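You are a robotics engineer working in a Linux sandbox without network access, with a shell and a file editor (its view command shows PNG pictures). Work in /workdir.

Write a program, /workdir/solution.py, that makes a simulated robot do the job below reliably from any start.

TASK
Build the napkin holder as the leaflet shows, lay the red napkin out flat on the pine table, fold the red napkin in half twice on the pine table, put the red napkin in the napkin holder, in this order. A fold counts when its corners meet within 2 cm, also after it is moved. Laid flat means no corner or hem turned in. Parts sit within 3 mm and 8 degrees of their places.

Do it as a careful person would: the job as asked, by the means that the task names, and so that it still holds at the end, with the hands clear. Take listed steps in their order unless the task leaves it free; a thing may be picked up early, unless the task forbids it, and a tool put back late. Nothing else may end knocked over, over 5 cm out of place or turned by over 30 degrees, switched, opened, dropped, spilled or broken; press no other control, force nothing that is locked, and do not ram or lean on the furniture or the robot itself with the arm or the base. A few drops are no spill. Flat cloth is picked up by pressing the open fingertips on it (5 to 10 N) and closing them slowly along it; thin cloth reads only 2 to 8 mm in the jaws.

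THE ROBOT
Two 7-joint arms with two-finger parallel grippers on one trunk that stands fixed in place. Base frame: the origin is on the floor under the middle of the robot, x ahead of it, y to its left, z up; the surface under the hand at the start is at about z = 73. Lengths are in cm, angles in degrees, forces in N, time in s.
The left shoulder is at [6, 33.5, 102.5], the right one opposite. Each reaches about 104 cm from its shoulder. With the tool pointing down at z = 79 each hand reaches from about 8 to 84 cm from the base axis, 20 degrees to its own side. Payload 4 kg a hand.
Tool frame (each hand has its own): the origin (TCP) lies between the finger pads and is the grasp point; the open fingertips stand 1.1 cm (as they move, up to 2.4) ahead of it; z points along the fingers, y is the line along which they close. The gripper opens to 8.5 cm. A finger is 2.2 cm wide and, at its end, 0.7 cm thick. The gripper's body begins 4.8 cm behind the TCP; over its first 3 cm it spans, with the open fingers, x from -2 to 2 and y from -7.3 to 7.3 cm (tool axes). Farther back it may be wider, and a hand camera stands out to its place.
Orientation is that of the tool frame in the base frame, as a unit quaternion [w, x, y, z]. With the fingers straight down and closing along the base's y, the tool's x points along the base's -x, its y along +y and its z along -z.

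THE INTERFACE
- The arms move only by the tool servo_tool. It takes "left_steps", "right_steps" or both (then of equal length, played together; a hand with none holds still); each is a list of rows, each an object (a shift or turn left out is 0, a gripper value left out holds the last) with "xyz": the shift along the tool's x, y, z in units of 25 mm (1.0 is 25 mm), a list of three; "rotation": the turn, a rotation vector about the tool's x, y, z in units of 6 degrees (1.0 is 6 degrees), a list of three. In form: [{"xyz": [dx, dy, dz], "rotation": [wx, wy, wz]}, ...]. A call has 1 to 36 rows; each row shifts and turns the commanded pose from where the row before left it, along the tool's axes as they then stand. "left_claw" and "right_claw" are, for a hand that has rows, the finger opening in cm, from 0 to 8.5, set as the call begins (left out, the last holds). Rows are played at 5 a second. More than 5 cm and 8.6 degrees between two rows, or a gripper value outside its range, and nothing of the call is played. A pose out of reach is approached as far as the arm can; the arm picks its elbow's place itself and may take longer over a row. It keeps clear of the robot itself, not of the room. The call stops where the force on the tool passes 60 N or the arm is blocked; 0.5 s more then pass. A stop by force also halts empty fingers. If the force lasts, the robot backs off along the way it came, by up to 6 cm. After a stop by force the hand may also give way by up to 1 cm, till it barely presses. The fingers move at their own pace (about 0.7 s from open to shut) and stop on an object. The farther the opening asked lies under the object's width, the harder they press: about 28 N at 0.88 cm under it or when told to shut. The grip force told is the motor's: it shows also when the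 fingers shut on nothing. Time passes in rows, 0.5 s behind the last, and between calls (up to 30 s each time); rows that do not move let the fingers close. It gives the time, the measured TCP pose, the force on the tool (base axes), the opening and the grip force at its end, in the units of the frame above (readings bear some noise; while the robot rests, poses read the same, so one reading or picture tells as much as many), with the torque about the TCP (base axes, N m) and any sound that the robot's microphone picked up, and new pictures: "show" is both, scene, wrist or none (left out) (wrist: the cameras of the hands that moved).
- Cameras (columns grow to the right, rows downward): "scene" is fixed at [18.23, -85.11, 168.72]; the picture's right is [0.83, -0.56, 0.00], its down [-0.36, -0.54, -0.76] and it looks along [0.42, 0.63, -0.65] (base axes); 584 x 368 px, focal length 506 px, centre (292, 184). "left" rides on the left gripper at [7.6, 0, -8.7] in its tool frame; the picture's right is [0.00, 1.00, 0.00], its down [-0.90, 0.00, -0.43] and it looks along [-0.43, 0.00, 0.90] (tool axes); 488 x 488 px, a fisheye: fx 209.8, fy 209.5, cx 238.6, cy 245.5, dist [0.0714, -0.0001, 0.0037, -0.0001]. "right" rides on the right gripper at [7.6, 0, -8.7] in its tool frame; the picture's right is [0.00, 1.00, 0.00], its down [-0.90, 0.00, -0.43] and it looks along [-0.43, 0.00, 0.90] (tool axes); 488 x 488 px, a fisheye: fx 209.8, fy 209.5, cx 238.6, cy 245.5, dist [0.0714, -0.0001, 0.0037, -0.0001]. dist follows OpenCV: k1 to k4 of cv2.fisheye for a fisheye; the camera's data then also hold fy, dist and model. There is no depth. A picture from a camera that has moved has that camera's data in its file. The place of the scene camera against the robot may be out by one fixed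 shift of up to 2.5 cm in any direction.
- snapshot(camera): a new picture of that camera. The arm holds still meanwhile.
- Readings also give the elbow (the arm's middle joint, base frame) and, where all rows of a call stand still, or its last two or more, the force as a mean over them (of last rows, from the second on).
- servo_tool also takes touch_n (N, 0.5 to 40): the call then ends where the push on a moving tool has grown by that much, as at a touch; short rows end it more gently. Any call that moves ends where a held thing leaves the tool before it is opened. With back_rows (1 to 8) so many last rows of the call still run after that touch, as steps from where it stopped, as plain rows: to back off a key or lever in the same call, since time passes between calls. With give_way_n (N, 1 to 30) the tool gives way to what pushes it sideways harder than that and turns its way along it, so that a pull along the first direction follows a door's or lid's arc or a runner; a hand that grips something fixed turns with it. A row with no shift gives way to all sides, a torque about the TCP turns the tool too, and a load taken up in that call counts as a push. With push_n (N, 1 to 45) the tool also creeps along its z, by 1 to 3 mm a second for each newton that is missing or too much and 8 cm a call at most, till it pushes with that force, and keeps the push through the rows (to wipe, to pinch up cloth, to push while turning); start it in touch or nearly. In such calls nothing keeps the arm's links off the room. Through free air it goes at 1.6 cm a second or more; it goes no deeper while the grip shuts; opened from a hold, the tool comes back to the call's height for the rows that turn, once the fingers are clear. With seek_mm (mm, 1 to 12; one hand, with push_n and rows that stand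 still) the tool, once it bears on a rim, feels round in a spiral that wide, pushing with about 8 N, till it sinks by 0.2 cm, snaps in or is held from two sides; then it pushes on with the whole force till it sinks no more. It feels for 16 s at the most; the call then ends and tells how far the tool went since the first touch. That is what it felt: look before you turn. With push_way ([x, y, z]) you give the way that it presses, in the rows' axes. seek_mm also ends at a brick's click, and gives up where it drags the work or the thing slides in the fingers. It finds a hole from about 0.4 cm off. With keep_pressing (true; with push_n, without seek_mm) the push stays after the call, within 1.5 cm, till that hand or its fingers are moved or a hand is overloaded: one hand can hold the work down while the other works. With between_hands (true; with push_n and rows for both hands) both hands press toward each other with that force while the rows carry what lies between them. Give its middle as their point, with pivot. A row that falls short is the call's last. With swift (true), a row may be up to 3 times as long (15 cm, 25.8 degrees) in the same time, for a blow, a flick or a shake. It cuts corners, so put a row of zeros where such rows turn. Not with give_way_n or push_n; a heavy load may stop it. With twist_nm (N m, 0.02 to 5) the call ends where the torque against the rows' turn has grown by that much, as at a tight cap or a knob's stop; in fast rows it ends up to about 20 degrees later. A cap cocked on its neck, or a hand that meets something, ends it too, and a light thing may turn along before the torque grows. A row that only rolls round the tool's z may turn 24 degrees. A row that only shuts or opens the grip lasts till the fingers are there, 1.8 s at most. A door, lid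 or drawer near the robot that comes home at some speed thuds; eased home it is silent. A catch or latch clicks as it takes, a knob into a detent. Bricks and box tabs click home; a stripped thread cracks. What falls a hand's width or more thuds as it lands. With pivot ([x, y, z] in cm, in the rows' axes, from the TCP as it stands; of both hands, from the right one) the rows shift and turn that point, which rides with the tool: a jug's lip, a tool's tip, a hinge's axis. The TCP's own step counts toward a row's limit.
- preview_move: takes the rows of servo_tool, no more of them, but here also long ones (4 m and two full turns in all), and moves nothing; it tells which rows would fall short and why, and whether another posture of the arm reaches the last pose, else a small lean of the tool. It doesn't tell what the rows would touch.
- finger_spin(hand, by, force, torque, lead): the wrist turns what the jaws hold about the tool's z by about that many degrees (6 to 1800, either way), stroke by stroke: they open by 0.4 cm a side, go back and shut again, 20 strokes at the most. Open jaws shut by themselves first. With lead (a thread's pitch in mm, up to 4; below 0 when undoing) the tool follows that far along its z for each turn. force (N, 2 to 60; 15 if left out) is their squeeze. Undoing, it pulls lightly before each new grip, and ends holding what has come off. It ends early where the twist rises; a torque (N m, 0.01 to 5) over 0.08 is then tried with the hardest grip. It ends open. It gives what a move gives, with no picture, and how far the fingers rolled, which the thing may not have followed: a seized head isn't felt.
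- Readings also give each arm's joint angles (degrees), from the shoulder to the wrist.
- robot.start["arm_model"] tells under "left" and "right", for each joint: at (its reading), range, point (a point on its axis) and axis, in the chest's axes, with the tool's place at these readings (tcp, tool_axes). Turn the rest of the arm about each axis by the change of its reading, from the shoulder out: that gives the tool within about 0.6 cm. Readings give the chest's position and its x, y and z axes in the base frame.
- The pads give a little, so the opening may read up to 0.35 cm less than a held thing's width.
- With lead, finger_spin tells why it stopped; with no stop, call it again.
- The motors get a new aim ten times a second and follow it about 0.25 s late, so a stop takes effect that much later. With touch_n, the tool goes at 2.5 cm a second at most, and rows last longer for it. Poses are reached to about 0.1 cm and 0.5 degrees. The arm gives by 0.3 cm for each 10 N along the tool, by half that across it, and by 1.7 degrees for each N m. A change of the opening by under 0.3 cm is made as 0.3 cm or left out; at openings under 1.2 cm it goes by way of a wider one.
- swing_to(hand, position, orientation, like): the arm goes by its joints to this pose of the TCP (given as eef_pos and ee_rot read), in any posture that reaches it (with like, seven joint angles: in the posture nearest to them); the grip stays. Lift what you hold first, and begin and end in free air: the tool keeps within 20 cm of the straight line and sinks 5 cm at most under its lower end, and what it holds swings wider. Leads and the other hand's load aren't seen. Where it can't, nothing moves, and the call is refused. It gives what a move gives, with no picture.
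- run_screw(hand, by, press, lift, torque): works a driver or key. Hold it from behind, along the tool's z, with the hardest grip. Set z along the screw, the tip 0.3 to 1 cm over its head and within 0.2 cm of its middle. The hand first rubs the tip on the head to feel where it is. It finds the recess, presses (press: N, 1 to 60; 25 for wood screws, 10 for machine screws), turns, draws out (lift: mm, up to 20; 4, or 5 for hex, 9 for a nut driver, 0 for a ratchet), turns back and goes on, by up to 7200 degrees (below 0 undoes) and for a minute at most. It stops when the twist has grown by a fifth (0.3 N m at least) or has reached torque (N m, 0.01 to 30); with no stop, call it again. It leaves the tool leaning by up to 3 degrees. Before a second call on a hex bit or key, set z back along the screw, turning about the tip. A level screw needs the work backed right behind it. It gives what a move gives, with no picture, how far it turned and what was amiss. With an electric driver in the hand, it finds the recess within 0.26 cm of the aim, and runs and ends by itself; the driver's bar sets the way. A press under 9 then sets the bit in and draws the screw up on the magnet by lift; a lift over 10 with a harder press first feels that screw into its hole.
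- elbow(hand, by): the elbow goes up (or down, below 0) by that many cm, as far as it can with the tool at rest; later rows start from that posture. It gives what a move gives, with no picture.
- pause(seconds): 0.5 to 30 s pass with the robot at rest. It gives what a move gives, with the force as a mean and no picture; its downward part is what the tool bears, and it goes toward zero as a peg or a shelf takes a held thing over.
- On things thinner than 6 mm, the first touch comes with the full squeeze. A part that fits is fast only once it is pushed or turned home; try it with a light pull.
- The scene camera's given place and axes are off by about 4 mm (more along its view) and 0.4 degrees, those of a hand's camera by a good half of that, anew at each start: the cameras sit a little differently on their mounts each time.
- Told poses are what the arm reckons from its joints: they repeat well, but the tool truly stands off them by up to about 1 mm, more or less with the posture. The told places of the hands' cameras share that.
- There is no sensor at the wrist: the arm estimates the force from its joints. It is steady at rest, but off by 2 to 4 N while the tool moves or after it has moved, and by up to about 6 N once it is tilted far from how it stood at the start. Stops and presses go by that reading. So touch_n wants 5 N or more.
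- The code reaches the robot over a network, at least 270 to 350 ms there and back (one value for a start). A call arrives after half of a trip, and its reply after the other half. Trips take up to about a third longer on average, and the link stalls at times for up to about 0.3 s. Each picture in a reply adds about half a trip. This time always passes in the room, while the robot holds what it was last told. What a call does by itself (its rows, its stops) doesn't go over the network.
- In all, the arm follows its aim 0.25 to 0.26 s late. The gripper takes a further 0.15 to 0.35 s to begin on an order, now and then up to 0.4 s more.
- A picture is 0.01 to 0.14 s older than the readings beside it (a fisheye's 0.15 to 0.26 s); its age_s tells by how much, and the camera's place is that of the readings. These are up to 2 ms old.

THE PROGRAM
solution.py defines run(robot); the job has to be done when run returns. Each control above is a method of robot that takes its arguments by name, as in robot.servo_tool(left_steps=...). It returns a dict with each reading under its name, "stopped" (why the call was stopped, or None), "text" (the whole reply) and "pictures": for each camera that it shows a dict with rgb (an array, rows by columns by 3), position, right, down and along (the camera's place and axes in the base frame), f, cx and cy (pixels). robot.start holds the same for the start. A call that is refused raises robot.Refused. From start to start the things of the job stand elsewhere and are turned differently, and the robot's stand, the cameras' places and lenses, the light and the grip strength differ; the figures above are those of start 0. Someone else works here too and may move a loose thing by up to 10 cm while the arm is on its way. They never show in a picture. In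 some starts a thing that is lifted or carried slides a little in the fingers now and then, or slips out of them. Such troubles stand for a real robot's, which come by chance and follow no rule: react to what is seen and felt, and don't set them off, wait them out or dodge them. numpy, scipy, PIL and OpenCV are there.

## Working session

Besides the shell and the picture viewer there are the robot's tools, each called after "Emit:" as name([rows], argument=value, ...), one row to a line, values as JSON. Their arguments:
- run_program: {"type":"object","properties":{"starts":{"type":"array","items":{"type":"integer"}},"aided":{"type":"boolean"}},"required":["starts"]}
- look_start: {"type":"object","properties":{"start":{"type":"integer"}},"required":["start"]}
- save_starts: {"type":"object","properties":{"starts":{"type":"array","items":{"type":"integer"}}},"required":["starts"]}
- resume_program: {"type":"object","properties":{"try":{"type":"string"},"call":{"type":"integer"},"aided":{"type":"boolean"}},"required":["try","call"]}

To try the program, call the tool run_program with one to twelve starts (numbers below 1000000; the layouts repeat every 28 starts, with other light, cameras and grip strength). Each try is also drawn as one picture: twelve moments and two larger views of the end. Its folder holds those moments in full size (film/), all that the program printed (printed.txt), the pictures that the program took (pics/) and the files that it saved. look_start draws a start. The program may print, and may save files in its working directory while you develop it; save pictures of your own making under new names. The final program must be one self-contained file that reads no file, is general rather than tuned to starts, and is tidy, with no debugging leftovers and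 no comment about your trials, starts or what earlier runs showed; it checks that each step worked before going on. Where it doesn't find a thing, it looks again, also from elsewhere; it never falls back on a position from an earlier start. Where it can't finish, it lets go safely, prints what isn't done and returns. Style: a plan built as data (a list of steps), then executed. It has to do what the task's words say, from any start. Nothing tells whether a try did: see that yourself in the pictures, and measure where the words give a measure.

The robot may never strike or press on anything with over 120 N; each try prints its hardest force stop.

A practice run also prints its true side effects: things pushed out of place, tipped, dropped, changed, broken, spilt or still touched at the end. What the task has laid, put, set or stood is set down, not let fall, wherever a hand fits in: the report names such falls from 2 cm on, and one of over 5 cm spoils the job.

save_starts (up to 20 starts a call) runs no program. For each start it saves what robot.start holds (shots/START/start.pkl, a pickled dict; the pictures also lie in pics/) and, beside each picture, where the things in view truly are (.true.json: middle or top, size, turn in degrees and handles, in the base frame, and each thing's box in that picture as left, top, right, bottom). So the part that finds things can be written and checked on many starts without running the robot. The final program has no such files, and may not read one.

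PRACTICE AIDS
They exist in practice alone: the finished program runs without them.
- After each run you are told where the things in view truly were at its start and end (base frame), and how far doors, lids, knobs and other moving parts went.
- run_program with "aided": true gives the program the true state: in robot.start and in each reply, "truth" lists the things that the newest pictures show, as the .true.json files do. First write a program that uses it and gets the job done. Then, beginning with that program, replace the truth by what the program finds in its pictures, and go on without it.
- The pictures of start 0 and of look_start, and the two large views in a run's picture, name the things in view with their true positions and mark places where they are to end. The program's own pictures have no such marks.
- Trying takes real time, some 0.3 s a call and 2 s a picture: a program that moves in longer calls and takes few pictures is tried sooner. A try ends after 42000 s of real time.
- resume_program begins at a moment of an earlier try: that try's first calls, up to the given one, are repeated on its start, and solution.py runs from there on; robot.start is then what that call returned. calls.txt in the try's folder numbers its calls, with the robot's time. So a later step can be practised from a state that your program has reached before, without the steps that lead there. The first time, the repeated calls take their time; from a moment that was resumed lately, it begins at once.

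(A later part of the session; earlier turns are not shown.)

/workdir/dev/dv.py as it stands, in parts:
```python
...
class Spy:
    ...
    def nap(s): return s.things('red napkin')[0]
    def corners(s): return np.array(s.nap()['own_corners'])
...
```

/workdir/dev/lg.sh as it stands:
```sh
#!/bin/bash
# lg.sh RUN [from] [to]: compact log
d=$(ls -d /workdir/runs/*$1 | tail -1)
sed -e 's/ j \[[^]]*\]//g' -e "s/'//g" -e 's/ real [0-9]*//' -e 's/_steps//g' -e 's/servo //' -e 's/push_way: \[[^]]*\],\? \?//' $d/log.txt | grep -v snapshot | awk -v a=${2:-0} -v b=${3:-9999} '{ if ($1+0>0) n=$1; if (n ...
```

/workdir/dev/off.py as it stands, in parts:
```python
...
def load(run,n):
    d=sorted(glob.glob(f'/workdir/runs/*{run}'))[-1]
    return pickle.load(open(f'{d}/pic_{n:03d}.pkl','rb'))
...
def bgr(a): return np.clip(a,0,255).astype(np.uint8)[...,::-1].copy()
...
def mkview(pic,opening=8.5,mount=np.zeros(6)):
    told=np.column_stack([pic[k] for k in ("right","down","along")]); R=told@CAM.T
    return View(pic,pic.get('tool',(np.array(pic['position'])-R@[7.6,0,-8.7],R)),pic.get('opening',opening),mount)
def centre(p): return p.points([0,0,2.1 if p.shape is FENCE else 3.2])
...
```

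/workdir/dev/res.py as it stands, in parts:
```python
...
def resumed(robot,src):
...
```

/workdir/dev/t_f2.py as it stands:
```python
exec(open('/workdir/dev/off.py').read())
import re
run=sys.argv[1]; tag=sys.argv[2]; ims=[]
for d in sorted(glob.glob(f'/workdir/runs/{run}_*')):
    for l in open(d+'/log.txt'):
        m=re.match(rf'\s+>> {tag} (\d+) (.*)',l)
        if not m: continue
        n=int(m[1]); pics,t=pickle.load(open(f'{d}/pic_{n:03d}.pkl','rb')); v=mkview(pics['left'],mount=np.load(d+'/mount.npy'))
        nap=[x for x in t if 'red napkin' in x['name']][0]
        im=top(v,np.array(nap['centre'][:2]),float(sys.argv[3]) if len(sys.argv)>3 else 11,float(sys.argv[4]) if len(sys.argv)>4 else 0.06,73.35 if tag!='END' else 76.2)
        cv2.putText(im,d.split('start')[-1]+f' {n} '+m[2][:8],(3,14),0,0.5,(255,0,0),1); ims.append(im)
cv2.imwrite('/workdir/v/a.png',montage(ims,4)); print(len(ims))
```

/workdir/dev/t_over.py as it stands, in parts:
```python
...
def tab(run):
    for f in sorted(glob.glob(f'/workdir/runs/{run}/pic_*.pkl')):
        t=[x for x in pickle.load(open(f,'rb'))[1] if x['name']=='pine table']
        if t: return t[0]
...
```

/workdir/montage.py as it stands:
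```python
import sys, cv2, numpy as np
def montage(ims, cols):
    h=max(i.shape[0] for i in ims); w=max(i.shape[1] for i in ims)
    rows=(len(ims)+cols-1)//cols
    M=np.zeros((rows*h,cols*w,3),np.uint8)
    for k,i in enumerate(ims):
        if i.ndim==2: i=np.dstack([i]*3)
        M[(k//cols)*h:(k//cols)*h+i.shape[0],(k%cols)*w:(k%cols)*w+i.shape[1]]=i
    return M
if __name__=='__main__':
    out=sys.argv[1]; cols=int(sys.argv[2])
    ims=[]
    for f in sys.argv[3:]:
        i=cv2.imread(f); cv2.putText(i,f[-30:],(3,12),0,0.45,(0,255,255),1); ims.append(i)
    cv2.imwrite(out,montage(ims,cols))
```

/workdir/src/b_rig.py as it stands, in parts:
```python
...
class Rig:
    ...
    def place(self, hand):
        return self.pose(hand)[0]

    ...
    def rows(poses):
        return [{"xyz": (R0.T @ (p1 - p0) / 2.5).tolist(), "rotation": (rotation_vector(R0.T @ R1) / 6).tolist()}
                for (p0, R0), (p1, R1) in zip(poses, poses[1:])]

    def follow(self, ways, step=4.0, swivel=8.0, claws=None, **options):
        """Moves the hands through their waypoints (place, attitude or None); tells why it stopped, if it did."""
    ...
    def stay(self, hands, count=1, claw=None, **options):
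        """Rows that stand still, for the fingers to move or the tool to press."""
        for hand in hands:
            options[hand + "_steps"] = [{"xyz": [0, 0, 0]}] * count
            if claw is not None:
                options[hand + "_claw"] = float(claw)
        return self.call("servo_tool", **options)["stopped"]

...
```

View /workdir/v/b.png

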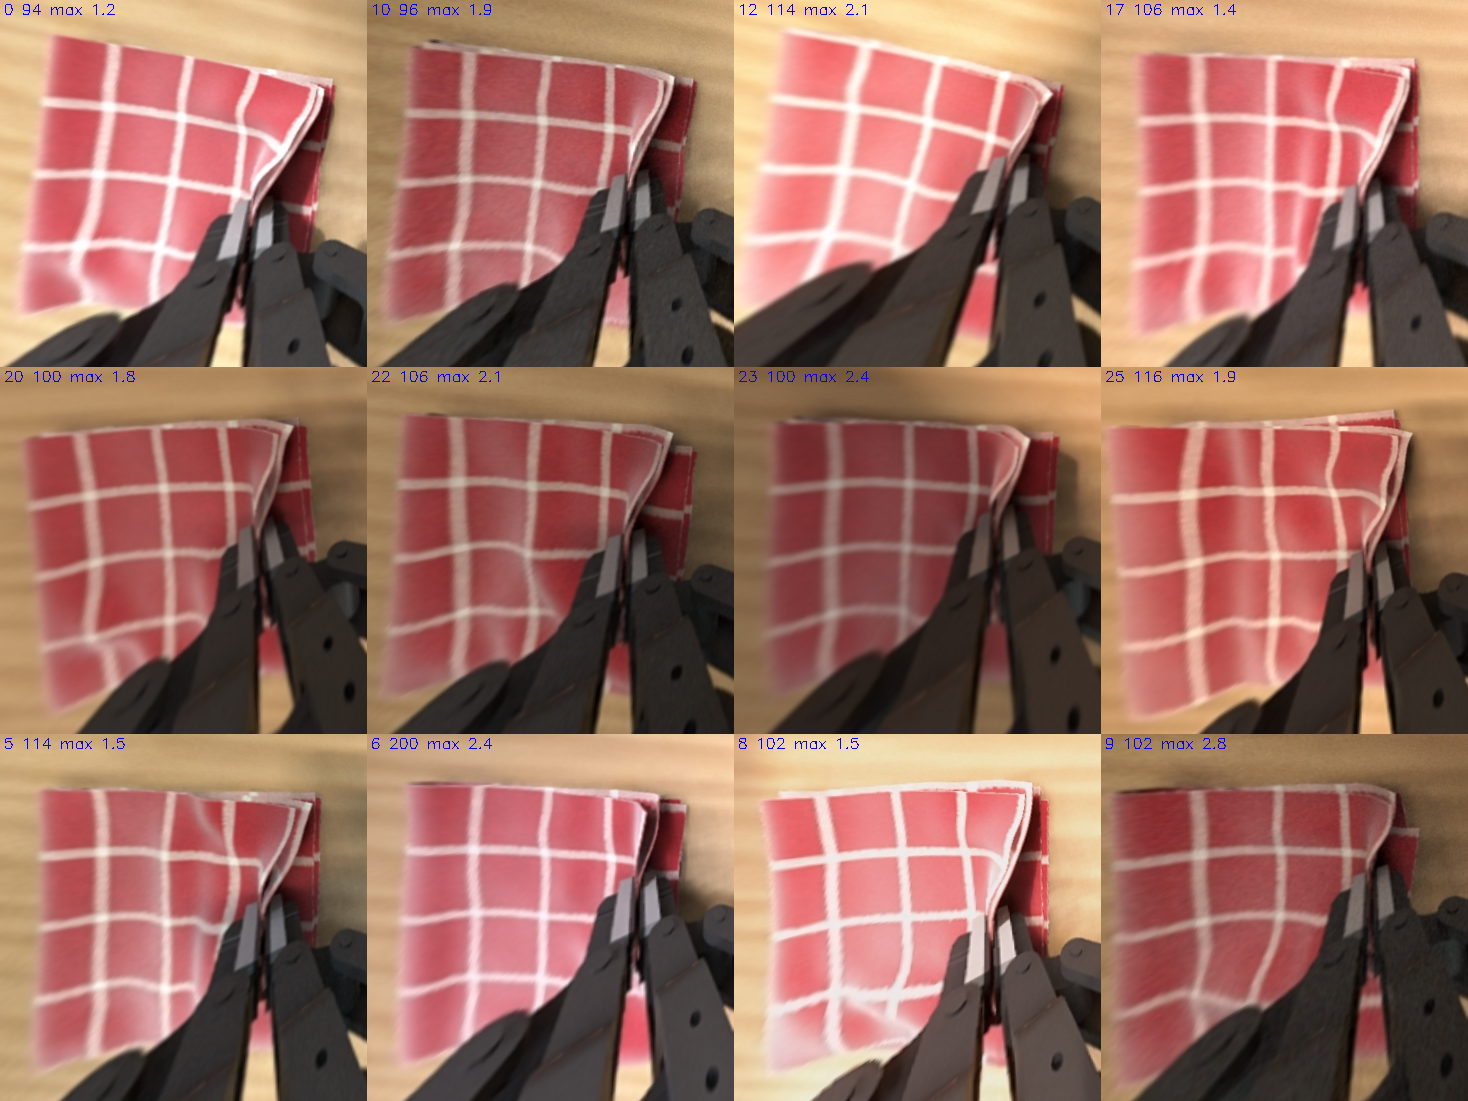

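View /workdir/v/a.png

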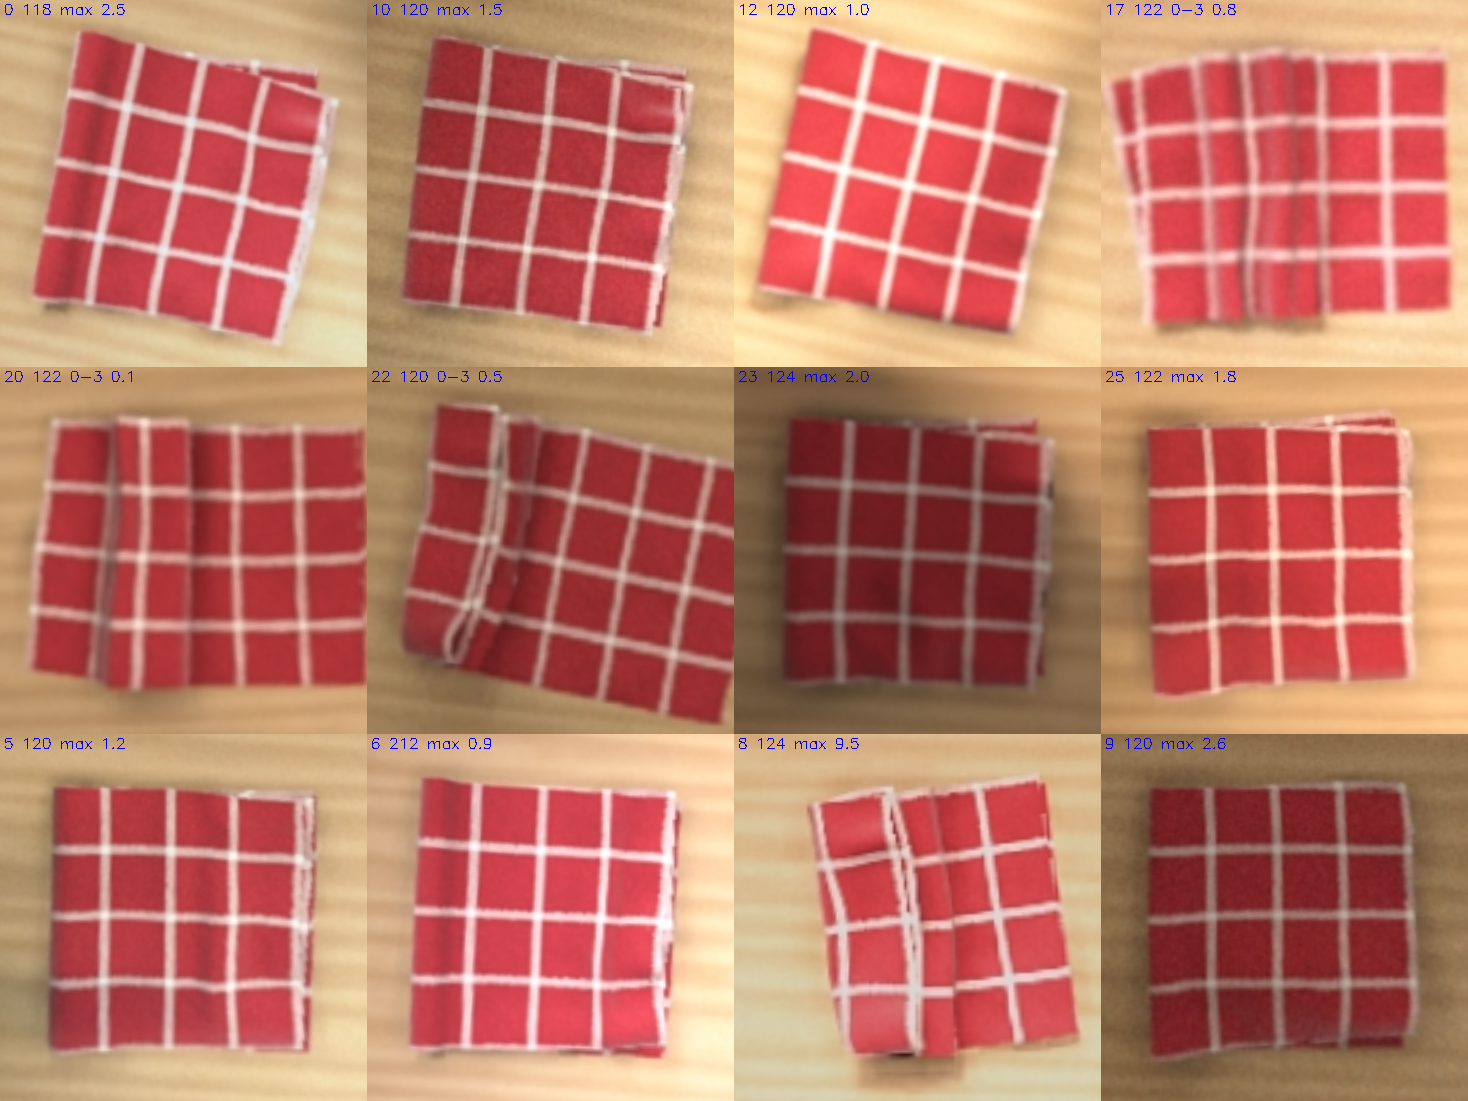

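```bash
cd /workdir && grep -H '>> F1' runs/03[5-9]*/log.txt runs/04*/log.txt | sed 's/runs\///; s/.log.txt: *>>//; s/ w .*//' ; python dev/t_f2.py 042 F1 18 0.08
```

```text
035_start0 F1 73 0-3 0.2 0.1 0.0 | 1-2 0.5 0.4 0.0 top 74.3
035_start0 F1 235 0-1 -3.0 -0.9 0.0 | 3-2 -5.2 -0.1 0.0 top 75.5
035_start20 F1 74 0-3 0.1 0.3 0.9 | 1-2 0.9 0.7 0.0 top 74.3
035_start22 F1 75 0-3 0.6 0.1 0.7 | 1-2 0.9 0.5 0.0 top 74.4
035_start25 F1 73 0-3 0.4 -0.5 1.4 | 1-2 0.8 0.4 0.0 top 74.5
035_start25 F1 319 0-3 3.0 0.4 0.3 | 1-2 0.6 0.9 1.2 top 74.6
035_start8 F1 76 0-3 0.4 0.1 0.0 | 1-2 0.8 0.7 0.0 top 74.3
035_start8 F1 225 0-3 0.2 0.8 0.0 | 1-2 0.2 0.6 0.1 top 74.3
035_start9 F1 75 0-3 0.1 0.4 0.1 | 1-2 1.0 0.4 0.2 top 74.5
037_start0 F1 74 0-3 0.9 -0.8 0.0 | 1-2 0.3 1.3 -0.1 top 74.4
037_start20 F1 71 0-3 0.4 -0.8 0.0 | 1-2 0.5 -0.5 0.0 top 74.5
037_start22 F1 71 0-3 0.5 -1.1 0.0 | 1-2 0.6 -0.8 0.0 top 74.5
037_start25 F1 71 0-3 0.7 -1.1 0.0 | 1-2 0.6 -0.4 0.0 top 74.5
037_start8 F1 71 0-3 0.6 -1.2 0.0 | 1-2 0.8 -0.7 -0.1 top 74.5
037_start9 F1 73 0-3 0.6 -0.5 -0.1 | 1-2 -0.1 -1.0 -0.1 top 74.5
038_start0 F1 71 0-1 -3.6 3.8 -0.2 | 3-2 -5.2 1.4 -0.6 top 75.4
038_start20 F1 68 0-3 4.3 -0.3 0.7 | 1-2 5.0 -0.1 0.2 top 74.2
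038_start22 F1 69 0-3 2.6 0.1 -0.1 | 1-2 5.5 -0.0 0.2 top 74.3
038_start25 F1 68 0-3 2.0 -0.5 1.2 | 1-2 3.3 -0.4 0.3 top 74.6
038_start8 F1 72 0-3 2.8 -0.6 0.2 | 1-2 3.3 0.0 0.4 top 73.9
038_start9 F1 71 0-3 4.9 -0.2 0.1 | 1-2 4.5 -1.2 0.2 top 74.6
039_start0 F1 84 0-1 0.2 1.7 0.1 | 3-2 6.3 10.4 -0.1 top 74.9
039_start20 F1 89 0-1 -2.7 8.3 0.0 | 3-2 8.8 13.4 0.0 top 76.2
039_start22 F1 87 0-1 0.2 0.2 0.0 | 3-2 2.7 7.9 0.0 top 75.4
039_start25 F1 82 0-1 -6.9 8.3 1.9 | 3-2 2.3 8.2 0.1 top 75.7
039_start8 F1 91 0-1 -0.2 3.0 0.4 | 3-2 2.2 8.2 0.0 top 76.2
039_start9 F1 91 0-1 -2.0 9.9 0.0 | 3-2 3.3 7.3 0.0 top 76.4
040_start0 F1 69 0-3 -0.1 0.5 0.1 | 1-2 0.9 0.7 0.2 top 74.5
040_start20 F1 71 0-3 -0.2 0.2 0.8 | 1-2 0.5 0.5 0.0 top 74.3
041_start0 F1 355 0-3 0.2 0.3 0.0 | 1-2 0.8 0.5 0.2 top 74.7
041_start10 F1 380 0-3 0.3 0.3 0.0 | 1-2 0.4 0.7 0.1 top 74.2
041_start12 F1 259 0-3 0.0 0.0 0.4 | 1-2 0.8 0.4 0.0 top 74.1
041_start17 F1 266 0-3 0.1 0.4 0.0 | 1-2 0.2 0.5 0.1 top 74.2
041_start23 F1 329 0-3 0.3 -0.1 0.0 | 1-2 0.4 0.3 0.0 top 74.0
041_start25 F1 285 0-3 -0.0 -0.6 1.1 | 1-2 -2.2 -0.3 0.2 top 74.8
041_start5 F1 339 0-3 0.4 0.3 0.6 | 1-2 0.7 0.6 0.0 top 74.3
041_start6 F1 381 0-3 0.4 0.5 0.8 | 1-2 1.1 1.0 0.2 top 74.5
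041_start6 F1 796 0-3 0.6 0.5 0.7 | 1-2 0.7 0.3 0.0 top 74.4
041_start8 F1 322 0-3 0.7 -0.2 0.0 | 1-2 0.6 0.4 0.0 top 74.3
042_start0 F1 71 0-3 -0.1 0.2 0.0 | 1-2 0.3 0.2 0.1 top 74.1
042_start10 F1 73 0-3 0.2 0.4 0.0 | 1-2 0.2 0.3 0.1 top 74.0
042_start12 F1 73 0-3 0.4 -0.2 0.6 | 1-2 -0.0 0.1 0.1 top 74.5
042_start17 F1 71 0-3 0.3 0.1 0.0 | 1-2 0.2 0.2 0.0 top 74.2
042_start20 F1 71 0-3 0.1 0.4 0.8 | 1-2 0.9 0.6 0.0 top 74.3
042_start22 F1 71 0-3 0.5 0.0 0.3 | 1-2 0.3 0.3 0.1 top 74.3
042_start23 F1 77 0-3 0.3 0.2 0.1 | 1-2 0.2 0.4 0.0 top 74.2
042_start25 F1 75 0-3 -0.3 -0.4 1.4 | 1-2 0.7 0.4 0.0 top 74.5
042_start5 F1 73 0-3 0.2 0.1 0.5 | 1-2 0.3 0.4 0.0 top 73.9
042_start6 F1 165 0-1 0.3 -0.5 0.0 | 3-2 -0.5 -0.5 0.2 top 74.6
042_start8 F1 73 0-3 0.5 0.1 0.0 | 1-2 1.0 0.7 0.0 top 74.4
042_start9 F1 73 0-3 0.5 -0.5 0.0 | 1-2 -1.7 -1.2 -1.7 top 75.1
12
```

View /workdir/v/a.png

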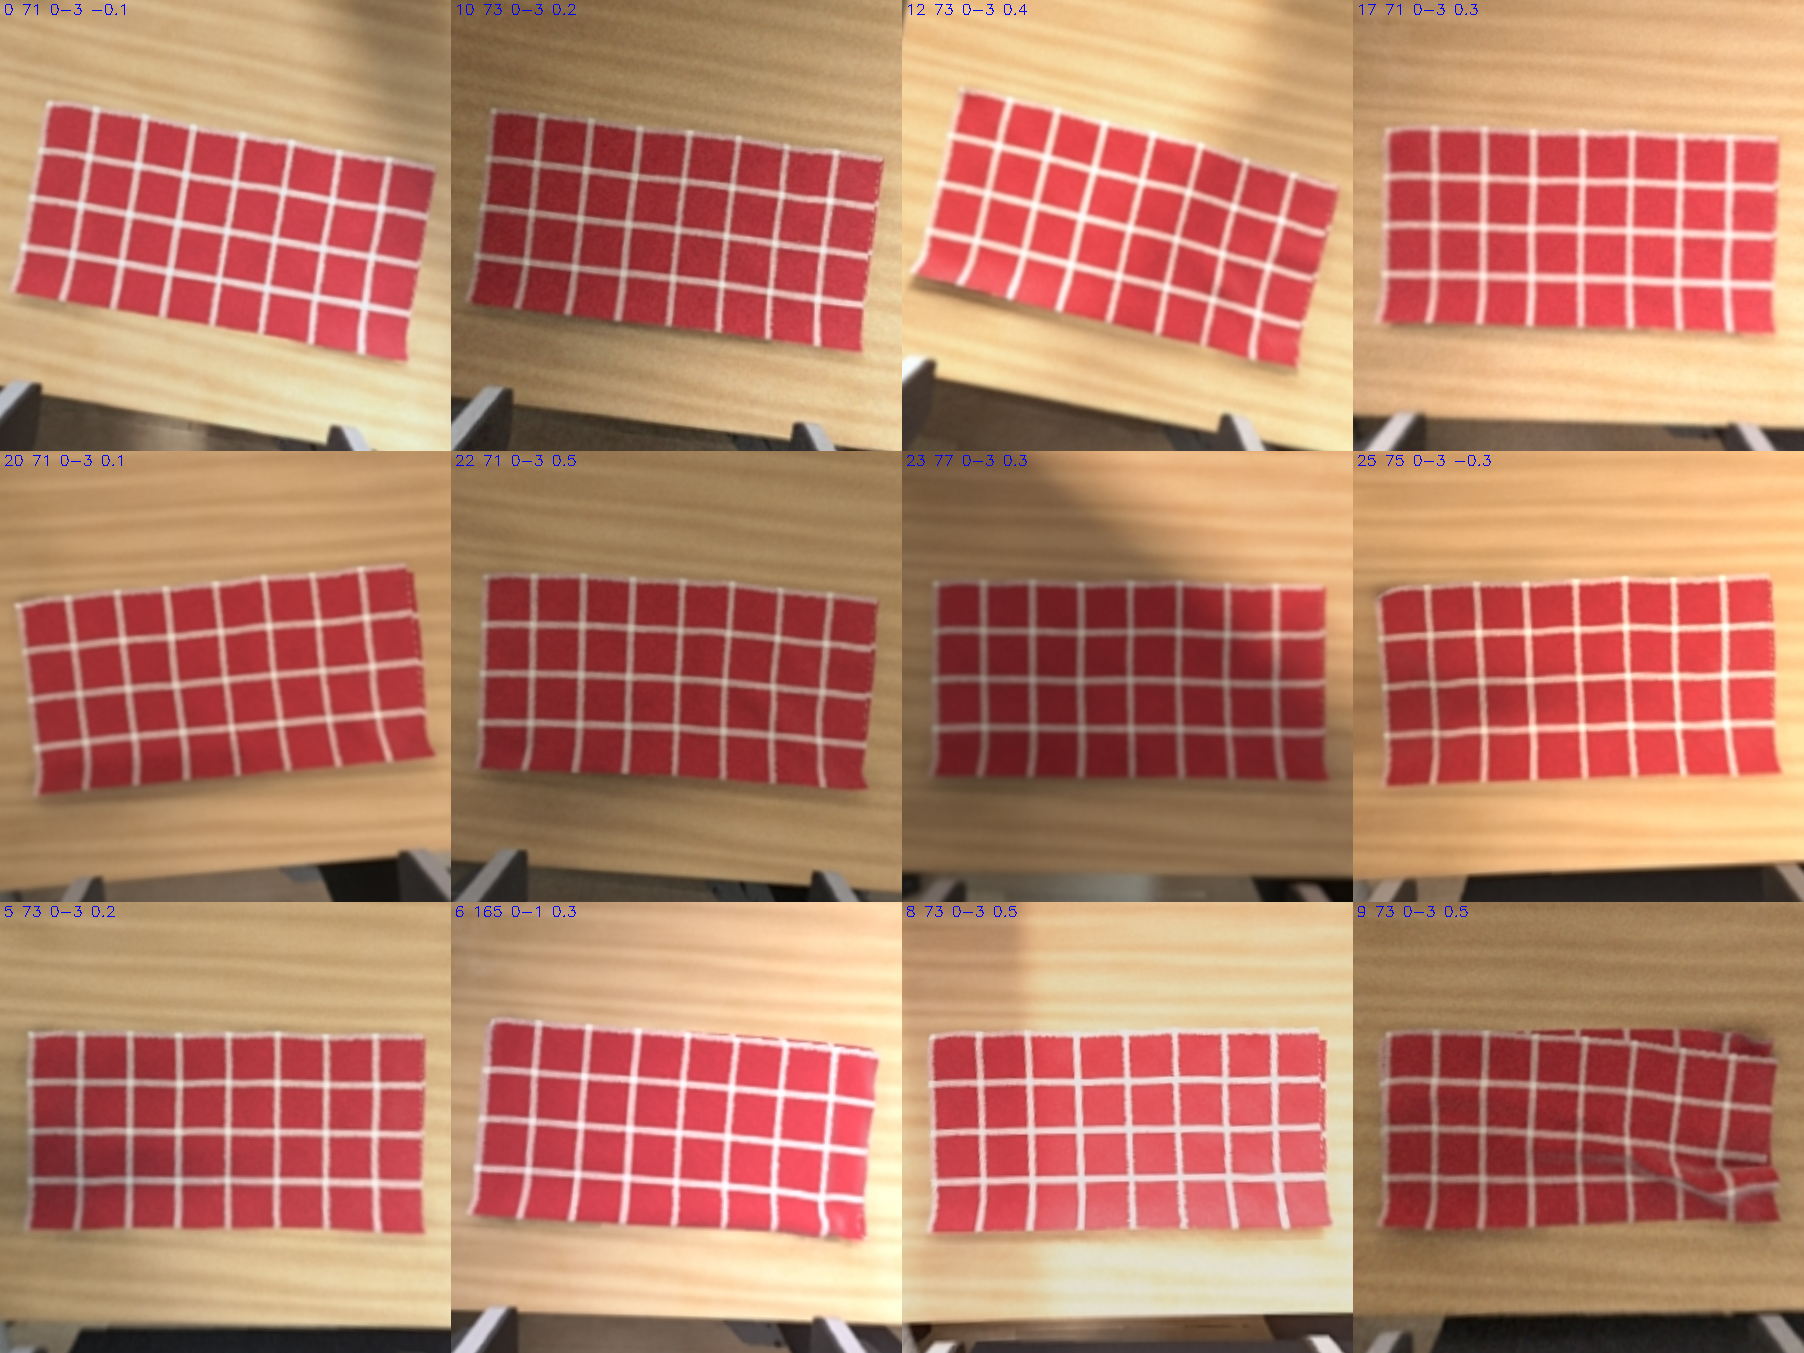

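```bash
cd /workdir && python dev/t_f2.py 041 F1 18 0.1; for r in 042_start9 041_start25 042_start8 042_start0; do echo $r; n=$(grep '>> F1' runs/$r/log.txt | head -1 | awk '{print $3}'); W=330 dev/lg.sh $r $((n-12)) $((n-3)) | sed 's/ j \[[^]]*\]//g; s/_steps//g' ; done
```

```text
10
042_start9
61 {right: 3} t 145.5  | r [42.48, 17.57, 75.87] w 4.46 g 0.1 F [-1.0, -0.6, -0.4]
62 {push_n: 7.0, right: 5} t 147.3  | r [42.52, 17.58, 75.37] w 4.49 g 0.5 F [-0.3, -1.6, 7.2]
63 {push_n: 7.0, left: 4, left_claw: 0.0, right: 4, right_claw: 0.0} t 153.8  | l [43.26, 46.22, 75.51] w 0.2 g 8.0 F [-1.4, -1.2, 6.1] | r [42.6, 17.64, 75.6] w 0.23 g 4.8 F [-1.6, -1.6, 7.0]
64 {left: 2, right: 2} t 155.6  | l [43.15, 46.14, 76.19] w 0.2 g 7.7 F [-0.8, -0.3, -0.9] | r [42.51, 17.51, 76.11] w 0.17 g 44.7 F [-0.4, 0.3, 0.1]
   >> pinched [0.2, 0.17]
65 {left: 16, right: 16} t 159.6  | l [43.19, 46.18, 94.45] w 0.2 g 7.8 F [-2.2, -1.1, -0.3] | r [42.39, 17.54, 94.43] w 0.17 g 45.3 F [-1.6, 0.2, -0.4]
66 {left: 7, right: 7} t 162.6  | l [51.55, 48.78, 94.35] w 0.2 g 7.8 F [-2.3, -0.2, 1.8] | r [51.51, 19.93, 94.47] w 0.17 g 45.1 F [-0.1, -1.0, -1.6]
67 {left: 5, right: 5} t 164.4  | l [51.55, 48.78, 94.34] w 0.2 g 7.8 F [-2.4, -0.3, 1.8] | r [51.5, 19.94, 94.46] w 0.17 g 44.7 F [0.0, -1.0, -1.8]
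68 {left: 26, right: 26} t 170.6  | l [29.98, 48.64, 76.41] w 0.2 g 7.9 F [-1.7, -0.9, -1.1] | r [29.88, 19.95, 76.44] w 0.17 g 45.5 F [-0.5, -0.4, 1.3]
69 {left: 4, left_claw: 3.5, right: 4, right_claw: 3.5} t 172.8  | l [30.02, 48.67, 76.35] w 3.53 g 0.2 F [-1.3, -1.5, -1.0] | r [29.87, 19.97, 76.43] w 3.46 g 0.1 F [-0.7, -0.2, 0.9]
70 {left: 4, right: 4} t 174.7  | l [30.02, 48.7, 84.41] w 3.53 g 0.0 F [-0.6, -1.5, -1.2] | r [29.85, 20.0, 84.46] w 3.46 g 0.0 F [-0.7, -1.2, 0.4]
041_start25
273 {right: 3} t 557.0  | r [42.84, 20.57, 75.87] w 4.44 g 0.1 F [0.8, 1.7, 0.8]
274 {push_n: 7.0, right: 5} t 558.8  | r [42.91, 20.65, 75.26] w 4.48 g 1.6 F [0.8, 0.2, 7.0]
275 {push_n: 7.0, left: 4, left_claw: 0.0, right: 4, right_claw: 0.0} t 565.2  | l [41.25, 49.18, 75.57] w 0.2 g 10.8 F [-0.9, -1.2, 7.9] | r [42.95, 20.74, 75.52] w 0.2 g 32.2 F [0.4, 2.3, 7.7]
276 {left: 2, right: 2} t 566.4  | l [41.16, 49.13, 76.31] w 0.2 g 10.7 F [0.7, 0.1, 0.5] | r [42.85, 20.62, 76.09] w 0.2 g 32.1 F [-0.1, 0.7, -0.6]
   >> pinched [0.2, 0.2]
277 {left: 16, right: 16} t 570.4  | l [41.17, 49.1, 94.41] w 0.2 g 10.4 F [0.4, 0.8, 0.5] | r [42.94, 20.57, 94.31] w 0.2 g 31.6 F [-2.0, -0.7, -0.4]
278 {left: 6, right: 6} t 572.5  | l [49.67, 52.22, 94.38] w 0.2 g 10.7 F [0.7, -0.8, 0.0] | r [50.1, 23.61, 94.43] w 0.2 g 31.4 F [-2.6, -1.3, 1.3]
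279 {left: 5, right: 5} t 574.3  | l [49.65, 52.2, 94.35] w 0.2 g 10.4 F [0.4, -0.7, 0.1] | r [50.1, 23.57, 94.45] w 0.2 g 31.8 F [-2.7, -1.3, 1.4]
280 {left: 26, right: 26} t 580.3  | l [27.78, 51.51, 76.43] w 0.2 g 11.2 F [-0.5, -0.3, 1.1] | r [28.78, 22.78, 76.32] w 0.2 g 31.8 F [1.7, 0.8, 0.6]
281 {left: 4, left_claw: 3.5, right: 4, right_claw: 3.5} t 582.6  | l [27.81, 51.51, 76.46] w 3.52 g 0.0 F [-0.4, -0.2, 1.1] | r [28.79, 22.8, 76.35] w 3.48 g 0.0 F [1.9, 1.1, 0.1]
282 {left: 4, right: 4} t 584.2  | l [27.78, 51.5, 84.55] w 3.52 g 0.1 F [0.0, 0.8, 0.7] | r [28.74, 22.77, 84.47] w 3.48 g 0.1 F [-0.9, -0.7, 0.7]
042_start8
61 {right: 3} t 146.4  | r [40.31, 13.42, 75.92] w 4.36 g 0.0 F [-1.7, 0.6, 1.5]
62 {push_n: 7.0, right: 5} t 148.3  | r [40.35, 13.45, 75.32] w 4.39 g 0.9 F [-0.9, -0.2, 6.9]
63 {push_n: 7.0, left: 4, left_claw: 0.0, right: 4, right_claw: 0.0} t 151.5  | l [45.39, 41.58, 75.49] w 0.2 g 36.0 F [0.1, 0.8, 6.8] | r [40.38, 13.55, 75.51] w 0.2 g 35.9 F [-0.9, -0.6, 7.1]
64 {left: 2, right: 2} t 152.8  | l [45.29, 41.48, 76.23] w 0.2 g 35.7 F [-1.4, 0.7, -0.1] | r [40.24, 13.38, 76.12] w 0.2 g 36.2 F [-1.0, 2.0, 0.8]
   >> pinched [0.2, 0.2]
65 {left: 16, right: 16} t 157.0  | l [45.2, 41.57, 94.43] w 0.2 g 35.8 F [-1.0, -0.7, -1.1] | r [40.3, 13.4, 94.5] w 0.2 g 35.3 F [-0.3, 0.7, 1.7]
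66 {left: 10, right: 10} t 159.8  | l [53.24, 46.37, 94.38] w 0.2 g 35.7 F [-2.6, -0.1, 0.5] | r [53.57, 17.79, 94.35] w 0.2 g 35.6 F [-0.1, 0.9, 1.1]
67 {left: 5, right: 5} t 161.6  | l [53.24, 46.39, 94.42] w 0.2 g 35.5 F [-2.4, 0.3, 0.7] | r [53.57, 17.79, 94.38] w 0.2 g 35.4 F [0.1, 0.5, 0.9]
68 {left: 26, right: 26} t 167.7  | l [31.53, 45.91, 76.5] w 0.2 g 36.1 F [0.4, -0.3, -0.3] | r [31.84, 17.44, 76.4] w 0.2 g 35.7 F [-1.7, 2.4, 1.7]
69 {left: 4, left_claw: 3.5, right: 4, right_claw: 3.5} t 169.9  | l [31.54, 45.92, 76.5] w 3.47 g 0.1 F [0.6, 0.1, -0.1] | r [31.85, 17.45, 76.38] w 3.47 g 0.1 F [-1.7, 2.3, 1.2]
70 {left: 4, right: 4} t 171.7  | l [31.52, 45.93, 84.52] w 3.47 g 0.0 F [0.6, -0.6, -1.1] | r [31.84, 17.45, 84.41] w 3.47 g 0.1 F [-1.0, 0.8, 0.9]
042_start0
59 {right: 3} t 144.0  | r [55.03, 19.24, 76.04] w 4.47 g 0.1 F [-0.8, 0.3, -0.9]
60 {push_n: 7.0, right: 5} t 145.8  | r [55.09, 19.27, 75.33] w 4.53 g 0.9 F [-2.3, -0.8, 7.6]
61 {push_n: 7.0, left: 4, left_claw: 0.0, right: 4, right_claw: 0.0} t 152.2  | l [60.55, 46.86, 75.49] w 0.2 g 11.4 F [-2.3, 0.2, 8.3] | r [55.15, 19.37, 75.6] w 0.2 g 10.7 F [-1.6, -0.3, 6.8]
62 {left: 2, right: 2} t 153.4  | l [60.38, 46.79, 75.93] w 0.2 g 10.6 F [0.4, -0.1, -2.1] | r [55.0, 19.21, 75.67] w 0.2 g 11.2 F [-0.3, -0.4, -1.9]
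   >> pinched [0.2, 0.2]
63 {left: 16, right: 16} t 157.4  | l [60.47, 46.81, 94.58] w 0.2 g 10.7 F [-0.1, -0.3, -2.4] | r [54.72, 19.15, 94.53] w 0.2 g 11.1 F [0.4, 0.2, -2.1]
64 {left: 7, right: 7} t 159.6  | l [69.5, 47.54, 94.34] w 0.2 g 11.1 F [-0.9, 0.1, -1.3] | r [63.56, 19.93, 94.19] w 0.2 g 11.2 F [-2.7, 0.2, -1.6]
65 {left: 5, right: 5} t 161.4  | l [69.5, 47.53, 94.39] w 0.2 g 11.0 F [-0.9, 0.1, -1.2] | r [63.56, 19.92, 94.23] w 0.2 g 11.4 F [-2.2, 0.1, -1.6]
66 {left: 26, right: 26} t 167.4  | l [47.86, 51.54, 76.44] w 0.2 g 11.0 F [2.6, -1.0, -1.4] | r [42.88, 23.71, 76.32] w 0.2 g 10.9 F [0.2, 0.4, -0.8]
67 {left: 4, left_claw: 3.5, right: 4, right_claw: 3.5} t 169.6  | l [47.84, 51.53, 76.37] w 3.52 g 0.0 F [2.4, -1.2, -1.3] | r [42.87, 23.71, 76.34] w 3.52 g 0.1 F [0.1, 0.4, -0.7]
68 {left: 4, right: 4} t 171.2  | l [47.84, 51.56, 84.41] w 3.52 g 0.1 F [0.5, -1.3, -2.6] | r [42.83, 23.73, 84.31] w 3.52 g 0.0 F [0.2, 1.2, -2.7]
```

View /workdir/v/a.png

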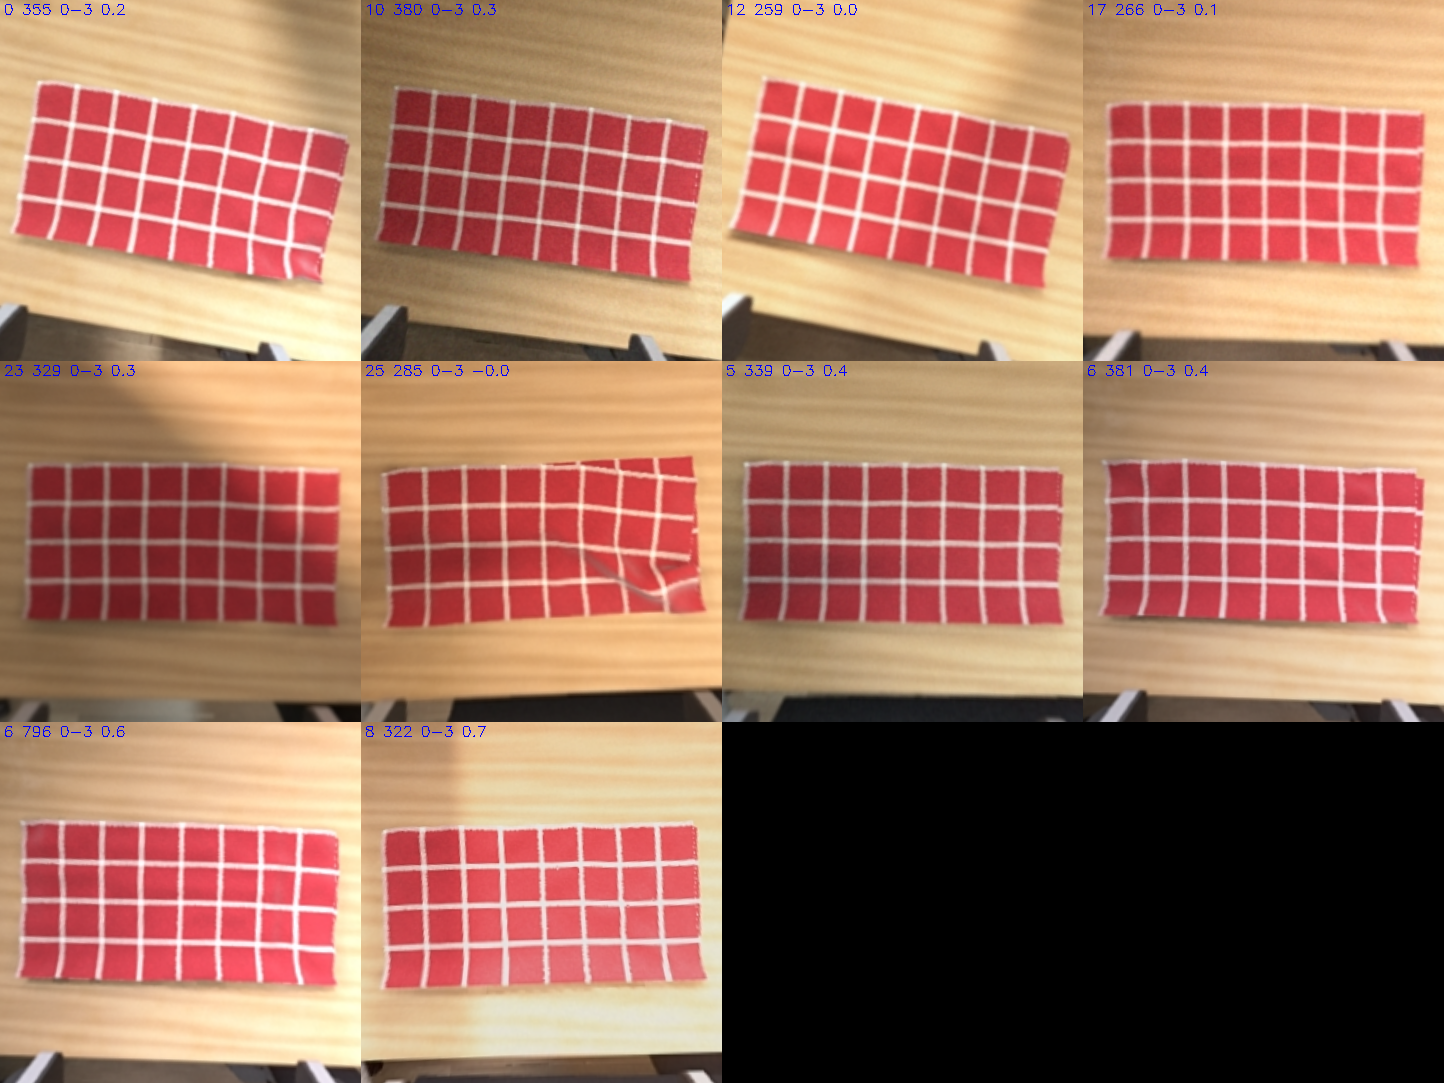

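```bash
cd /workdir && cat dev/res.py; sed -n 64,72p runs/042_start9/calls.txt | cut -c1-160; cat > solution.py <<'E'
exec(open('/workdir/dev/off.py').read())
def run(robot):
    global SPY
    SPY=spy=Spy(robot); rig=Rig(spy)
    def see():
        spy.snapshot(camera='right'); spy.snapshot(camera='scene'); print(spy.n,spy.corners().tolist(),spy.nap()['top_z'])
    see()
    rig.stay(HANDS,4,claw=3.5); see()
    for by in (2,3,3):
        rig.follow({h:[(rig.place(h)+by*UP,None)] for h in HANDS},step=2.5); see()
E
```

```text
# head for resumed tests: true holder, stored mount
exec(open('/workdir/dev/off.py').read())
import os,json,random
START=int(os.getcwd().split('start')[-1].split('_')[0]); random.seed(START)
def resumed(robot,src):
    global SPY,FRAME
    SPY=spy=Spy(robot); rig=Rig(spy); b=Builder(rig); T=[]
    for f in glob.glob(f'/workdir/shots/{START%28}/**/*.true.json',recursive=True):
        j=json.load(open(f)); T+=j if isinstance(j,list) else j.get('things',[])
    h=[x for x in T if x['name']=='napkin holder' and 'centre' in x][0]
    FRAME=b.holder=b.frame=Holder(np.array(h['centre'][:2]),h['yaw']+90); b.filled=[*SLOTS,*HOLES]
    rig.mounts['left']=np.load(f'/workdir/runs/{src}_start{START}/mount.npy')
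    s=Folder(rig,b); s.table=b.frame; spy.snapshot(camera='left')
    return spy,rig,b,s
64 155.6 s servo_tool
65 159.6 s servo_tool
66 162.6 s servo_tool
67 164.4 s servo_tool
68 170.6 s servo_tool
69 172.8 s servo_tool
70 174.7 s servo_tool
71 178.6 s servo_tool
72 182.1 s servo_tool
```

Emit:
resume_program(try="042_start9", call=68, aided=true)

```text
start 9: the program ran to its end; ended at 183 s after 16 calls; force stops 0; side effects: none; picture: runs/043_start9/film.png
truly, at the start (base frame, cm): napkin holder middle [62.5, -2.6, 75.0], turned -87.0 degrees; long picket fence middle [76.3, -24.7, 76.3], turned -87.0 degrees; long picket fence middle [71.1, -24.9, 76.3], turned -87.0 degrees; long picket fence middle [62.0, -31.5, 76.3], turned -165.0 degrees; turned green tree middle [77.2, -40.9, 74.3], turned -1.0 degrees; turned green tree middle [59.3, -22.6, 77.4], turned 110.0 degrees; turned green tree middle [42.6, -24.1, 76.2], turned -164.0 degrees; turned green tree middle [46.6, -14.9, 76.2], turned -57.0 degrees; red napkin middle [74.1, 35.9, 74.7], its own corners [[76.6, 38.3, 73.1], [82.1, 32.9, 73.6], [71.5, 30.0, 73.1], [66.7, 46.8, 73.1]], 30% lying open; pine table top [61.0, -23.5, 73.0], turned -89.0 degrees; napkin holder top [62.5, -2.6, 75.8], turned -87.0 degrees; brown project board middle [63.0, -10.9, 73.6], turned -87.0 degrees
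truly, at the end (base frame, cm): napkin holder middle [62.5, -2.6, 75.0], turned -87.0 degrees; long picket fence middle [76.3, -24.7, 76.3], turned -87.0 degrees; long picket fence middle [71.1, -24.9, 76.3], turned -87.0 degrees; long picket fence middle [62.0, -31.5, 76.3], turned -165.0 degrees; turned green tree middle [77.2, -40.9, 74.3], turned -1.0 degrees; turned green tree middle [59.3, -22.6, 77.4], turned 110.0 degrees; turned green tree middle [42.6, -24.1, 76.2], turned -164.0 degrees; turned green tree middle [46.6, -14.9, 76.2], turned -57.0 degrees; red napkin middle [35.7, 33.9, 73.2], its own corners [[43.4, 49.3, 73.1], [41.3, 17.8, 73.3], [42.9, 19.1, 75.0], [42.9, 49.8, 73.1]], 50% lying open; pine table top [61.0, -23.5, 73.0], turned -89.0 degrees; napkin holder top [62.5, -2.6, 75.8], turned -87.0 degrees
4 [[43.4, 49.3, 73.1], [41.2, 17.8, 73.3], [42.9, 19.0, 75.0], [42.8, 49.8, 73.1]] 75.5
7 [[43.4, 49.3, 73.1], [41.2, 17.8, 73.4], [42.9, 19.1, 75.1], [42.9, 49.8, 73.1]] 75.1
10 [[43.4, 49.3, 73.1], [41.3, 17.8, 73.3], [42.9, 19.1, 75.0], [42.9, 49.8, 73.1]] 75.1
13 [[43.4, 49.3, 73.1], [41.3, 17.8, 73.3], [42.9, 19.1, 75.0], [42.9, 49.8, 73.1]] 75.1
16 [[43.4, 49.3, 73.1], [41.3, 17.8, 73.3], [42.9, 19.1, 75.0], [42.9, 49.8, 73.1]] 75.1
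```

```bash
cd /workdir && cat > solution.py <<'E'
exec(open('/workdir/dev/res.py').read())
def run(robot):
    spy,rig,b,s=resumed(robot,'042')
    def see():
        spy.snapshot(camera='right'); spy.snapshot(camera='scene'); print(spy.n,spy.corners().tolist(),spy.nap()['top_z'])
    see()
    bar=Bar(rig,s.table); u,v,_,a=bar.stage
    for share,h in ((1, 17.5), (0.87, 14), (0.6, 10.5), (0.27, 4.5), (0, 0.9)):
        bar.go((u+(share-1)*22,v,h,a),step=1.2); see()
E
```

```text
(no output)
```

Emit:
resume_program(try="042_start9", call=67, aided=true)

```text
start 9: the program ran to its end; ended at 182 s after 20 calls; force stops 0; side effects: napkin is still touched; picture: runs/044_start9/film.png
truly, at the start (base frame, cm): napkin holder middle [62.5, -2.6, 75.0], turned -87.0 degrees; long picket fence middle [76.3, -24.7, 76.3], turned -87.0 degrees; long picket fence middle [71.1, -24.9, 76.3], turned -87.0 degrees; long picket fence middle [62.0, -31.5, 76.3], turned -165.0 degrees; turned green tree middle [77.2, -40.9, 74.3], turned -1.0 degrees; turned green tree middle [59.3, -22.6, 77.4], turned 110.0 degrees; turned green tree middle [42.6, -24.1, 76.2], turned -164.0 degrees; turned green tree middle [46.6, -14.9, 76.2], turned -57.0 degrees; red napkin middle [74.1, 35.9, 74.7], its own corners [[76.6, 38.3, 73.1], [82.1, 32.9, 73.6], [71.5, 30.0, 73.1], [66.7, 46.8, 73.1]], 30% lying open; pine table top [61.0, -23.5, 73.0], turned -89.0 degrees; napkin holder top [62.5, -2.6, 75.8], turned -87.0 degrees; brown project board middle [63.0, -10.9, 73.6], turned -87.0 degrees
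truly, at the end (base frame, cm): napkin holder middle [62.5, -2.6, 75.0], turned -87.0 degrees; long picket fence middle [76.3, -24.7, 76.3], turned -87.0 degrees; long picket fence middle [71.1, -24.9, 76.3], turned -87.0 degrees; long picket fence middle [62.0, -31.5, 76.3], turned -165.0 degrees; turned green tree middle [77.2, -40.9, 74.3], turned -1.0 degrees; turned green tree middle [59.3, -22.6, 77.4], turned 110.0 degrees; turned green tree middle [42.6, -24.1, 76.2], turned -164.0 degrees; turned green tree middle [46.6, -14.9, 76.2], turned -57.0 degrees; red napkin middle [35.9, 33.1, 73.3], its own corners [[43.4, 48.3, 73.1], [41.5, 16.8, 73.2], [43.4, 18.3, 75.0], [42.7, 49.1, 73.1]], 47% lying open; pine table top [61.0, -23.5, 73.0], turned -89.0 degrees; napkin holder top [62.5, -2.6, 75.8], turned -87.0 degrees; brown project board middle [63.0, -10.9, 73.6], turned -87.0 degrees
5 [[52.0, 48.8, 77.7], [55.4, 19.3, 80.4], [53.9, 19.5, 78.3], [51.5, 49.5, 77.7]] 93.3
8 [[52.0, 48.8, 76.3], [55.4, 19.4, 78.9], [53.9, 19.5, 76.8], [51.6, 49.6, 76.4]] 91.9
11 [[49.4, 48.8, 73.1], [52.3, 19.1, 75.2], [50.7, 19.6, 73.6], [48.8, 49.4, 73.1]] 88.4
14 [[49.3, 48.5, 73.1], [48.4, 18.2, 75.4], [47.4, 18.9, 75.1], [48.6, 49.2, 73.1]] 84.9
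17 [[48.2, 48.3, 73.1], [46.0, 17.0, 73.3], [47.8, 18.5, 75.1], [47.5, 49.1, 73.1]] 78.9
20 [[43.4, 48.3, 73.1], [41.5, 16.8, 73.2], [43.4, 18.3, 75.0], [42.7, 49.1, 73.1]] 75.3
```

```bash
cd /workdir && cat > dev/crop.py <<'E'
# crop.py RUN cols : wrist pictures and the scene picture enlarged round the napkin
exec(open('/workdir/dev/off.py').read())
d=sorted(glob.glob(f'/workdir/runs/{sys.argv[1]}*'))[-1]; rows={}
for f in sorted(glob.glob(d+'/pic_*.pkl'))[int(sys.argv[2]):]:
    pics,t=pickle.load(open(f,'rb'))
    for c,p in pics.items():
        im=bgr(p['rgb'])
        if c=='scene':
            n=[x for x in t if 'red napkin' in x['name']]
            if n:
                q=(np.array(n[0]['centre'])-p['position'])@np.column_stack([p['right'],p['down'],p['along']]); m=q[:2]/q[2]*p['f']+(p['cx'],p['cy'])
                im=cv2.getRectSubPix(im,(110,110),tuple(map(float,m)))
        im=cv2.resize(im,(320,320),interpolation=cv2.INTER_CUBIC); cv2.putText(im,f[-7:-4],(3,14),0,0.5,(0,255,255),1); rows.setdefault(c,[]).append(im)
n=max(map(len,rows.values()))
cv2.imwrite('/workdir/v/a.png',montage([i for r in rows.values() for i in r+[r[0]*0]*(n-len(r))],n))
E
python dev/crop.py 044 3
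```

```text
(no output)
```

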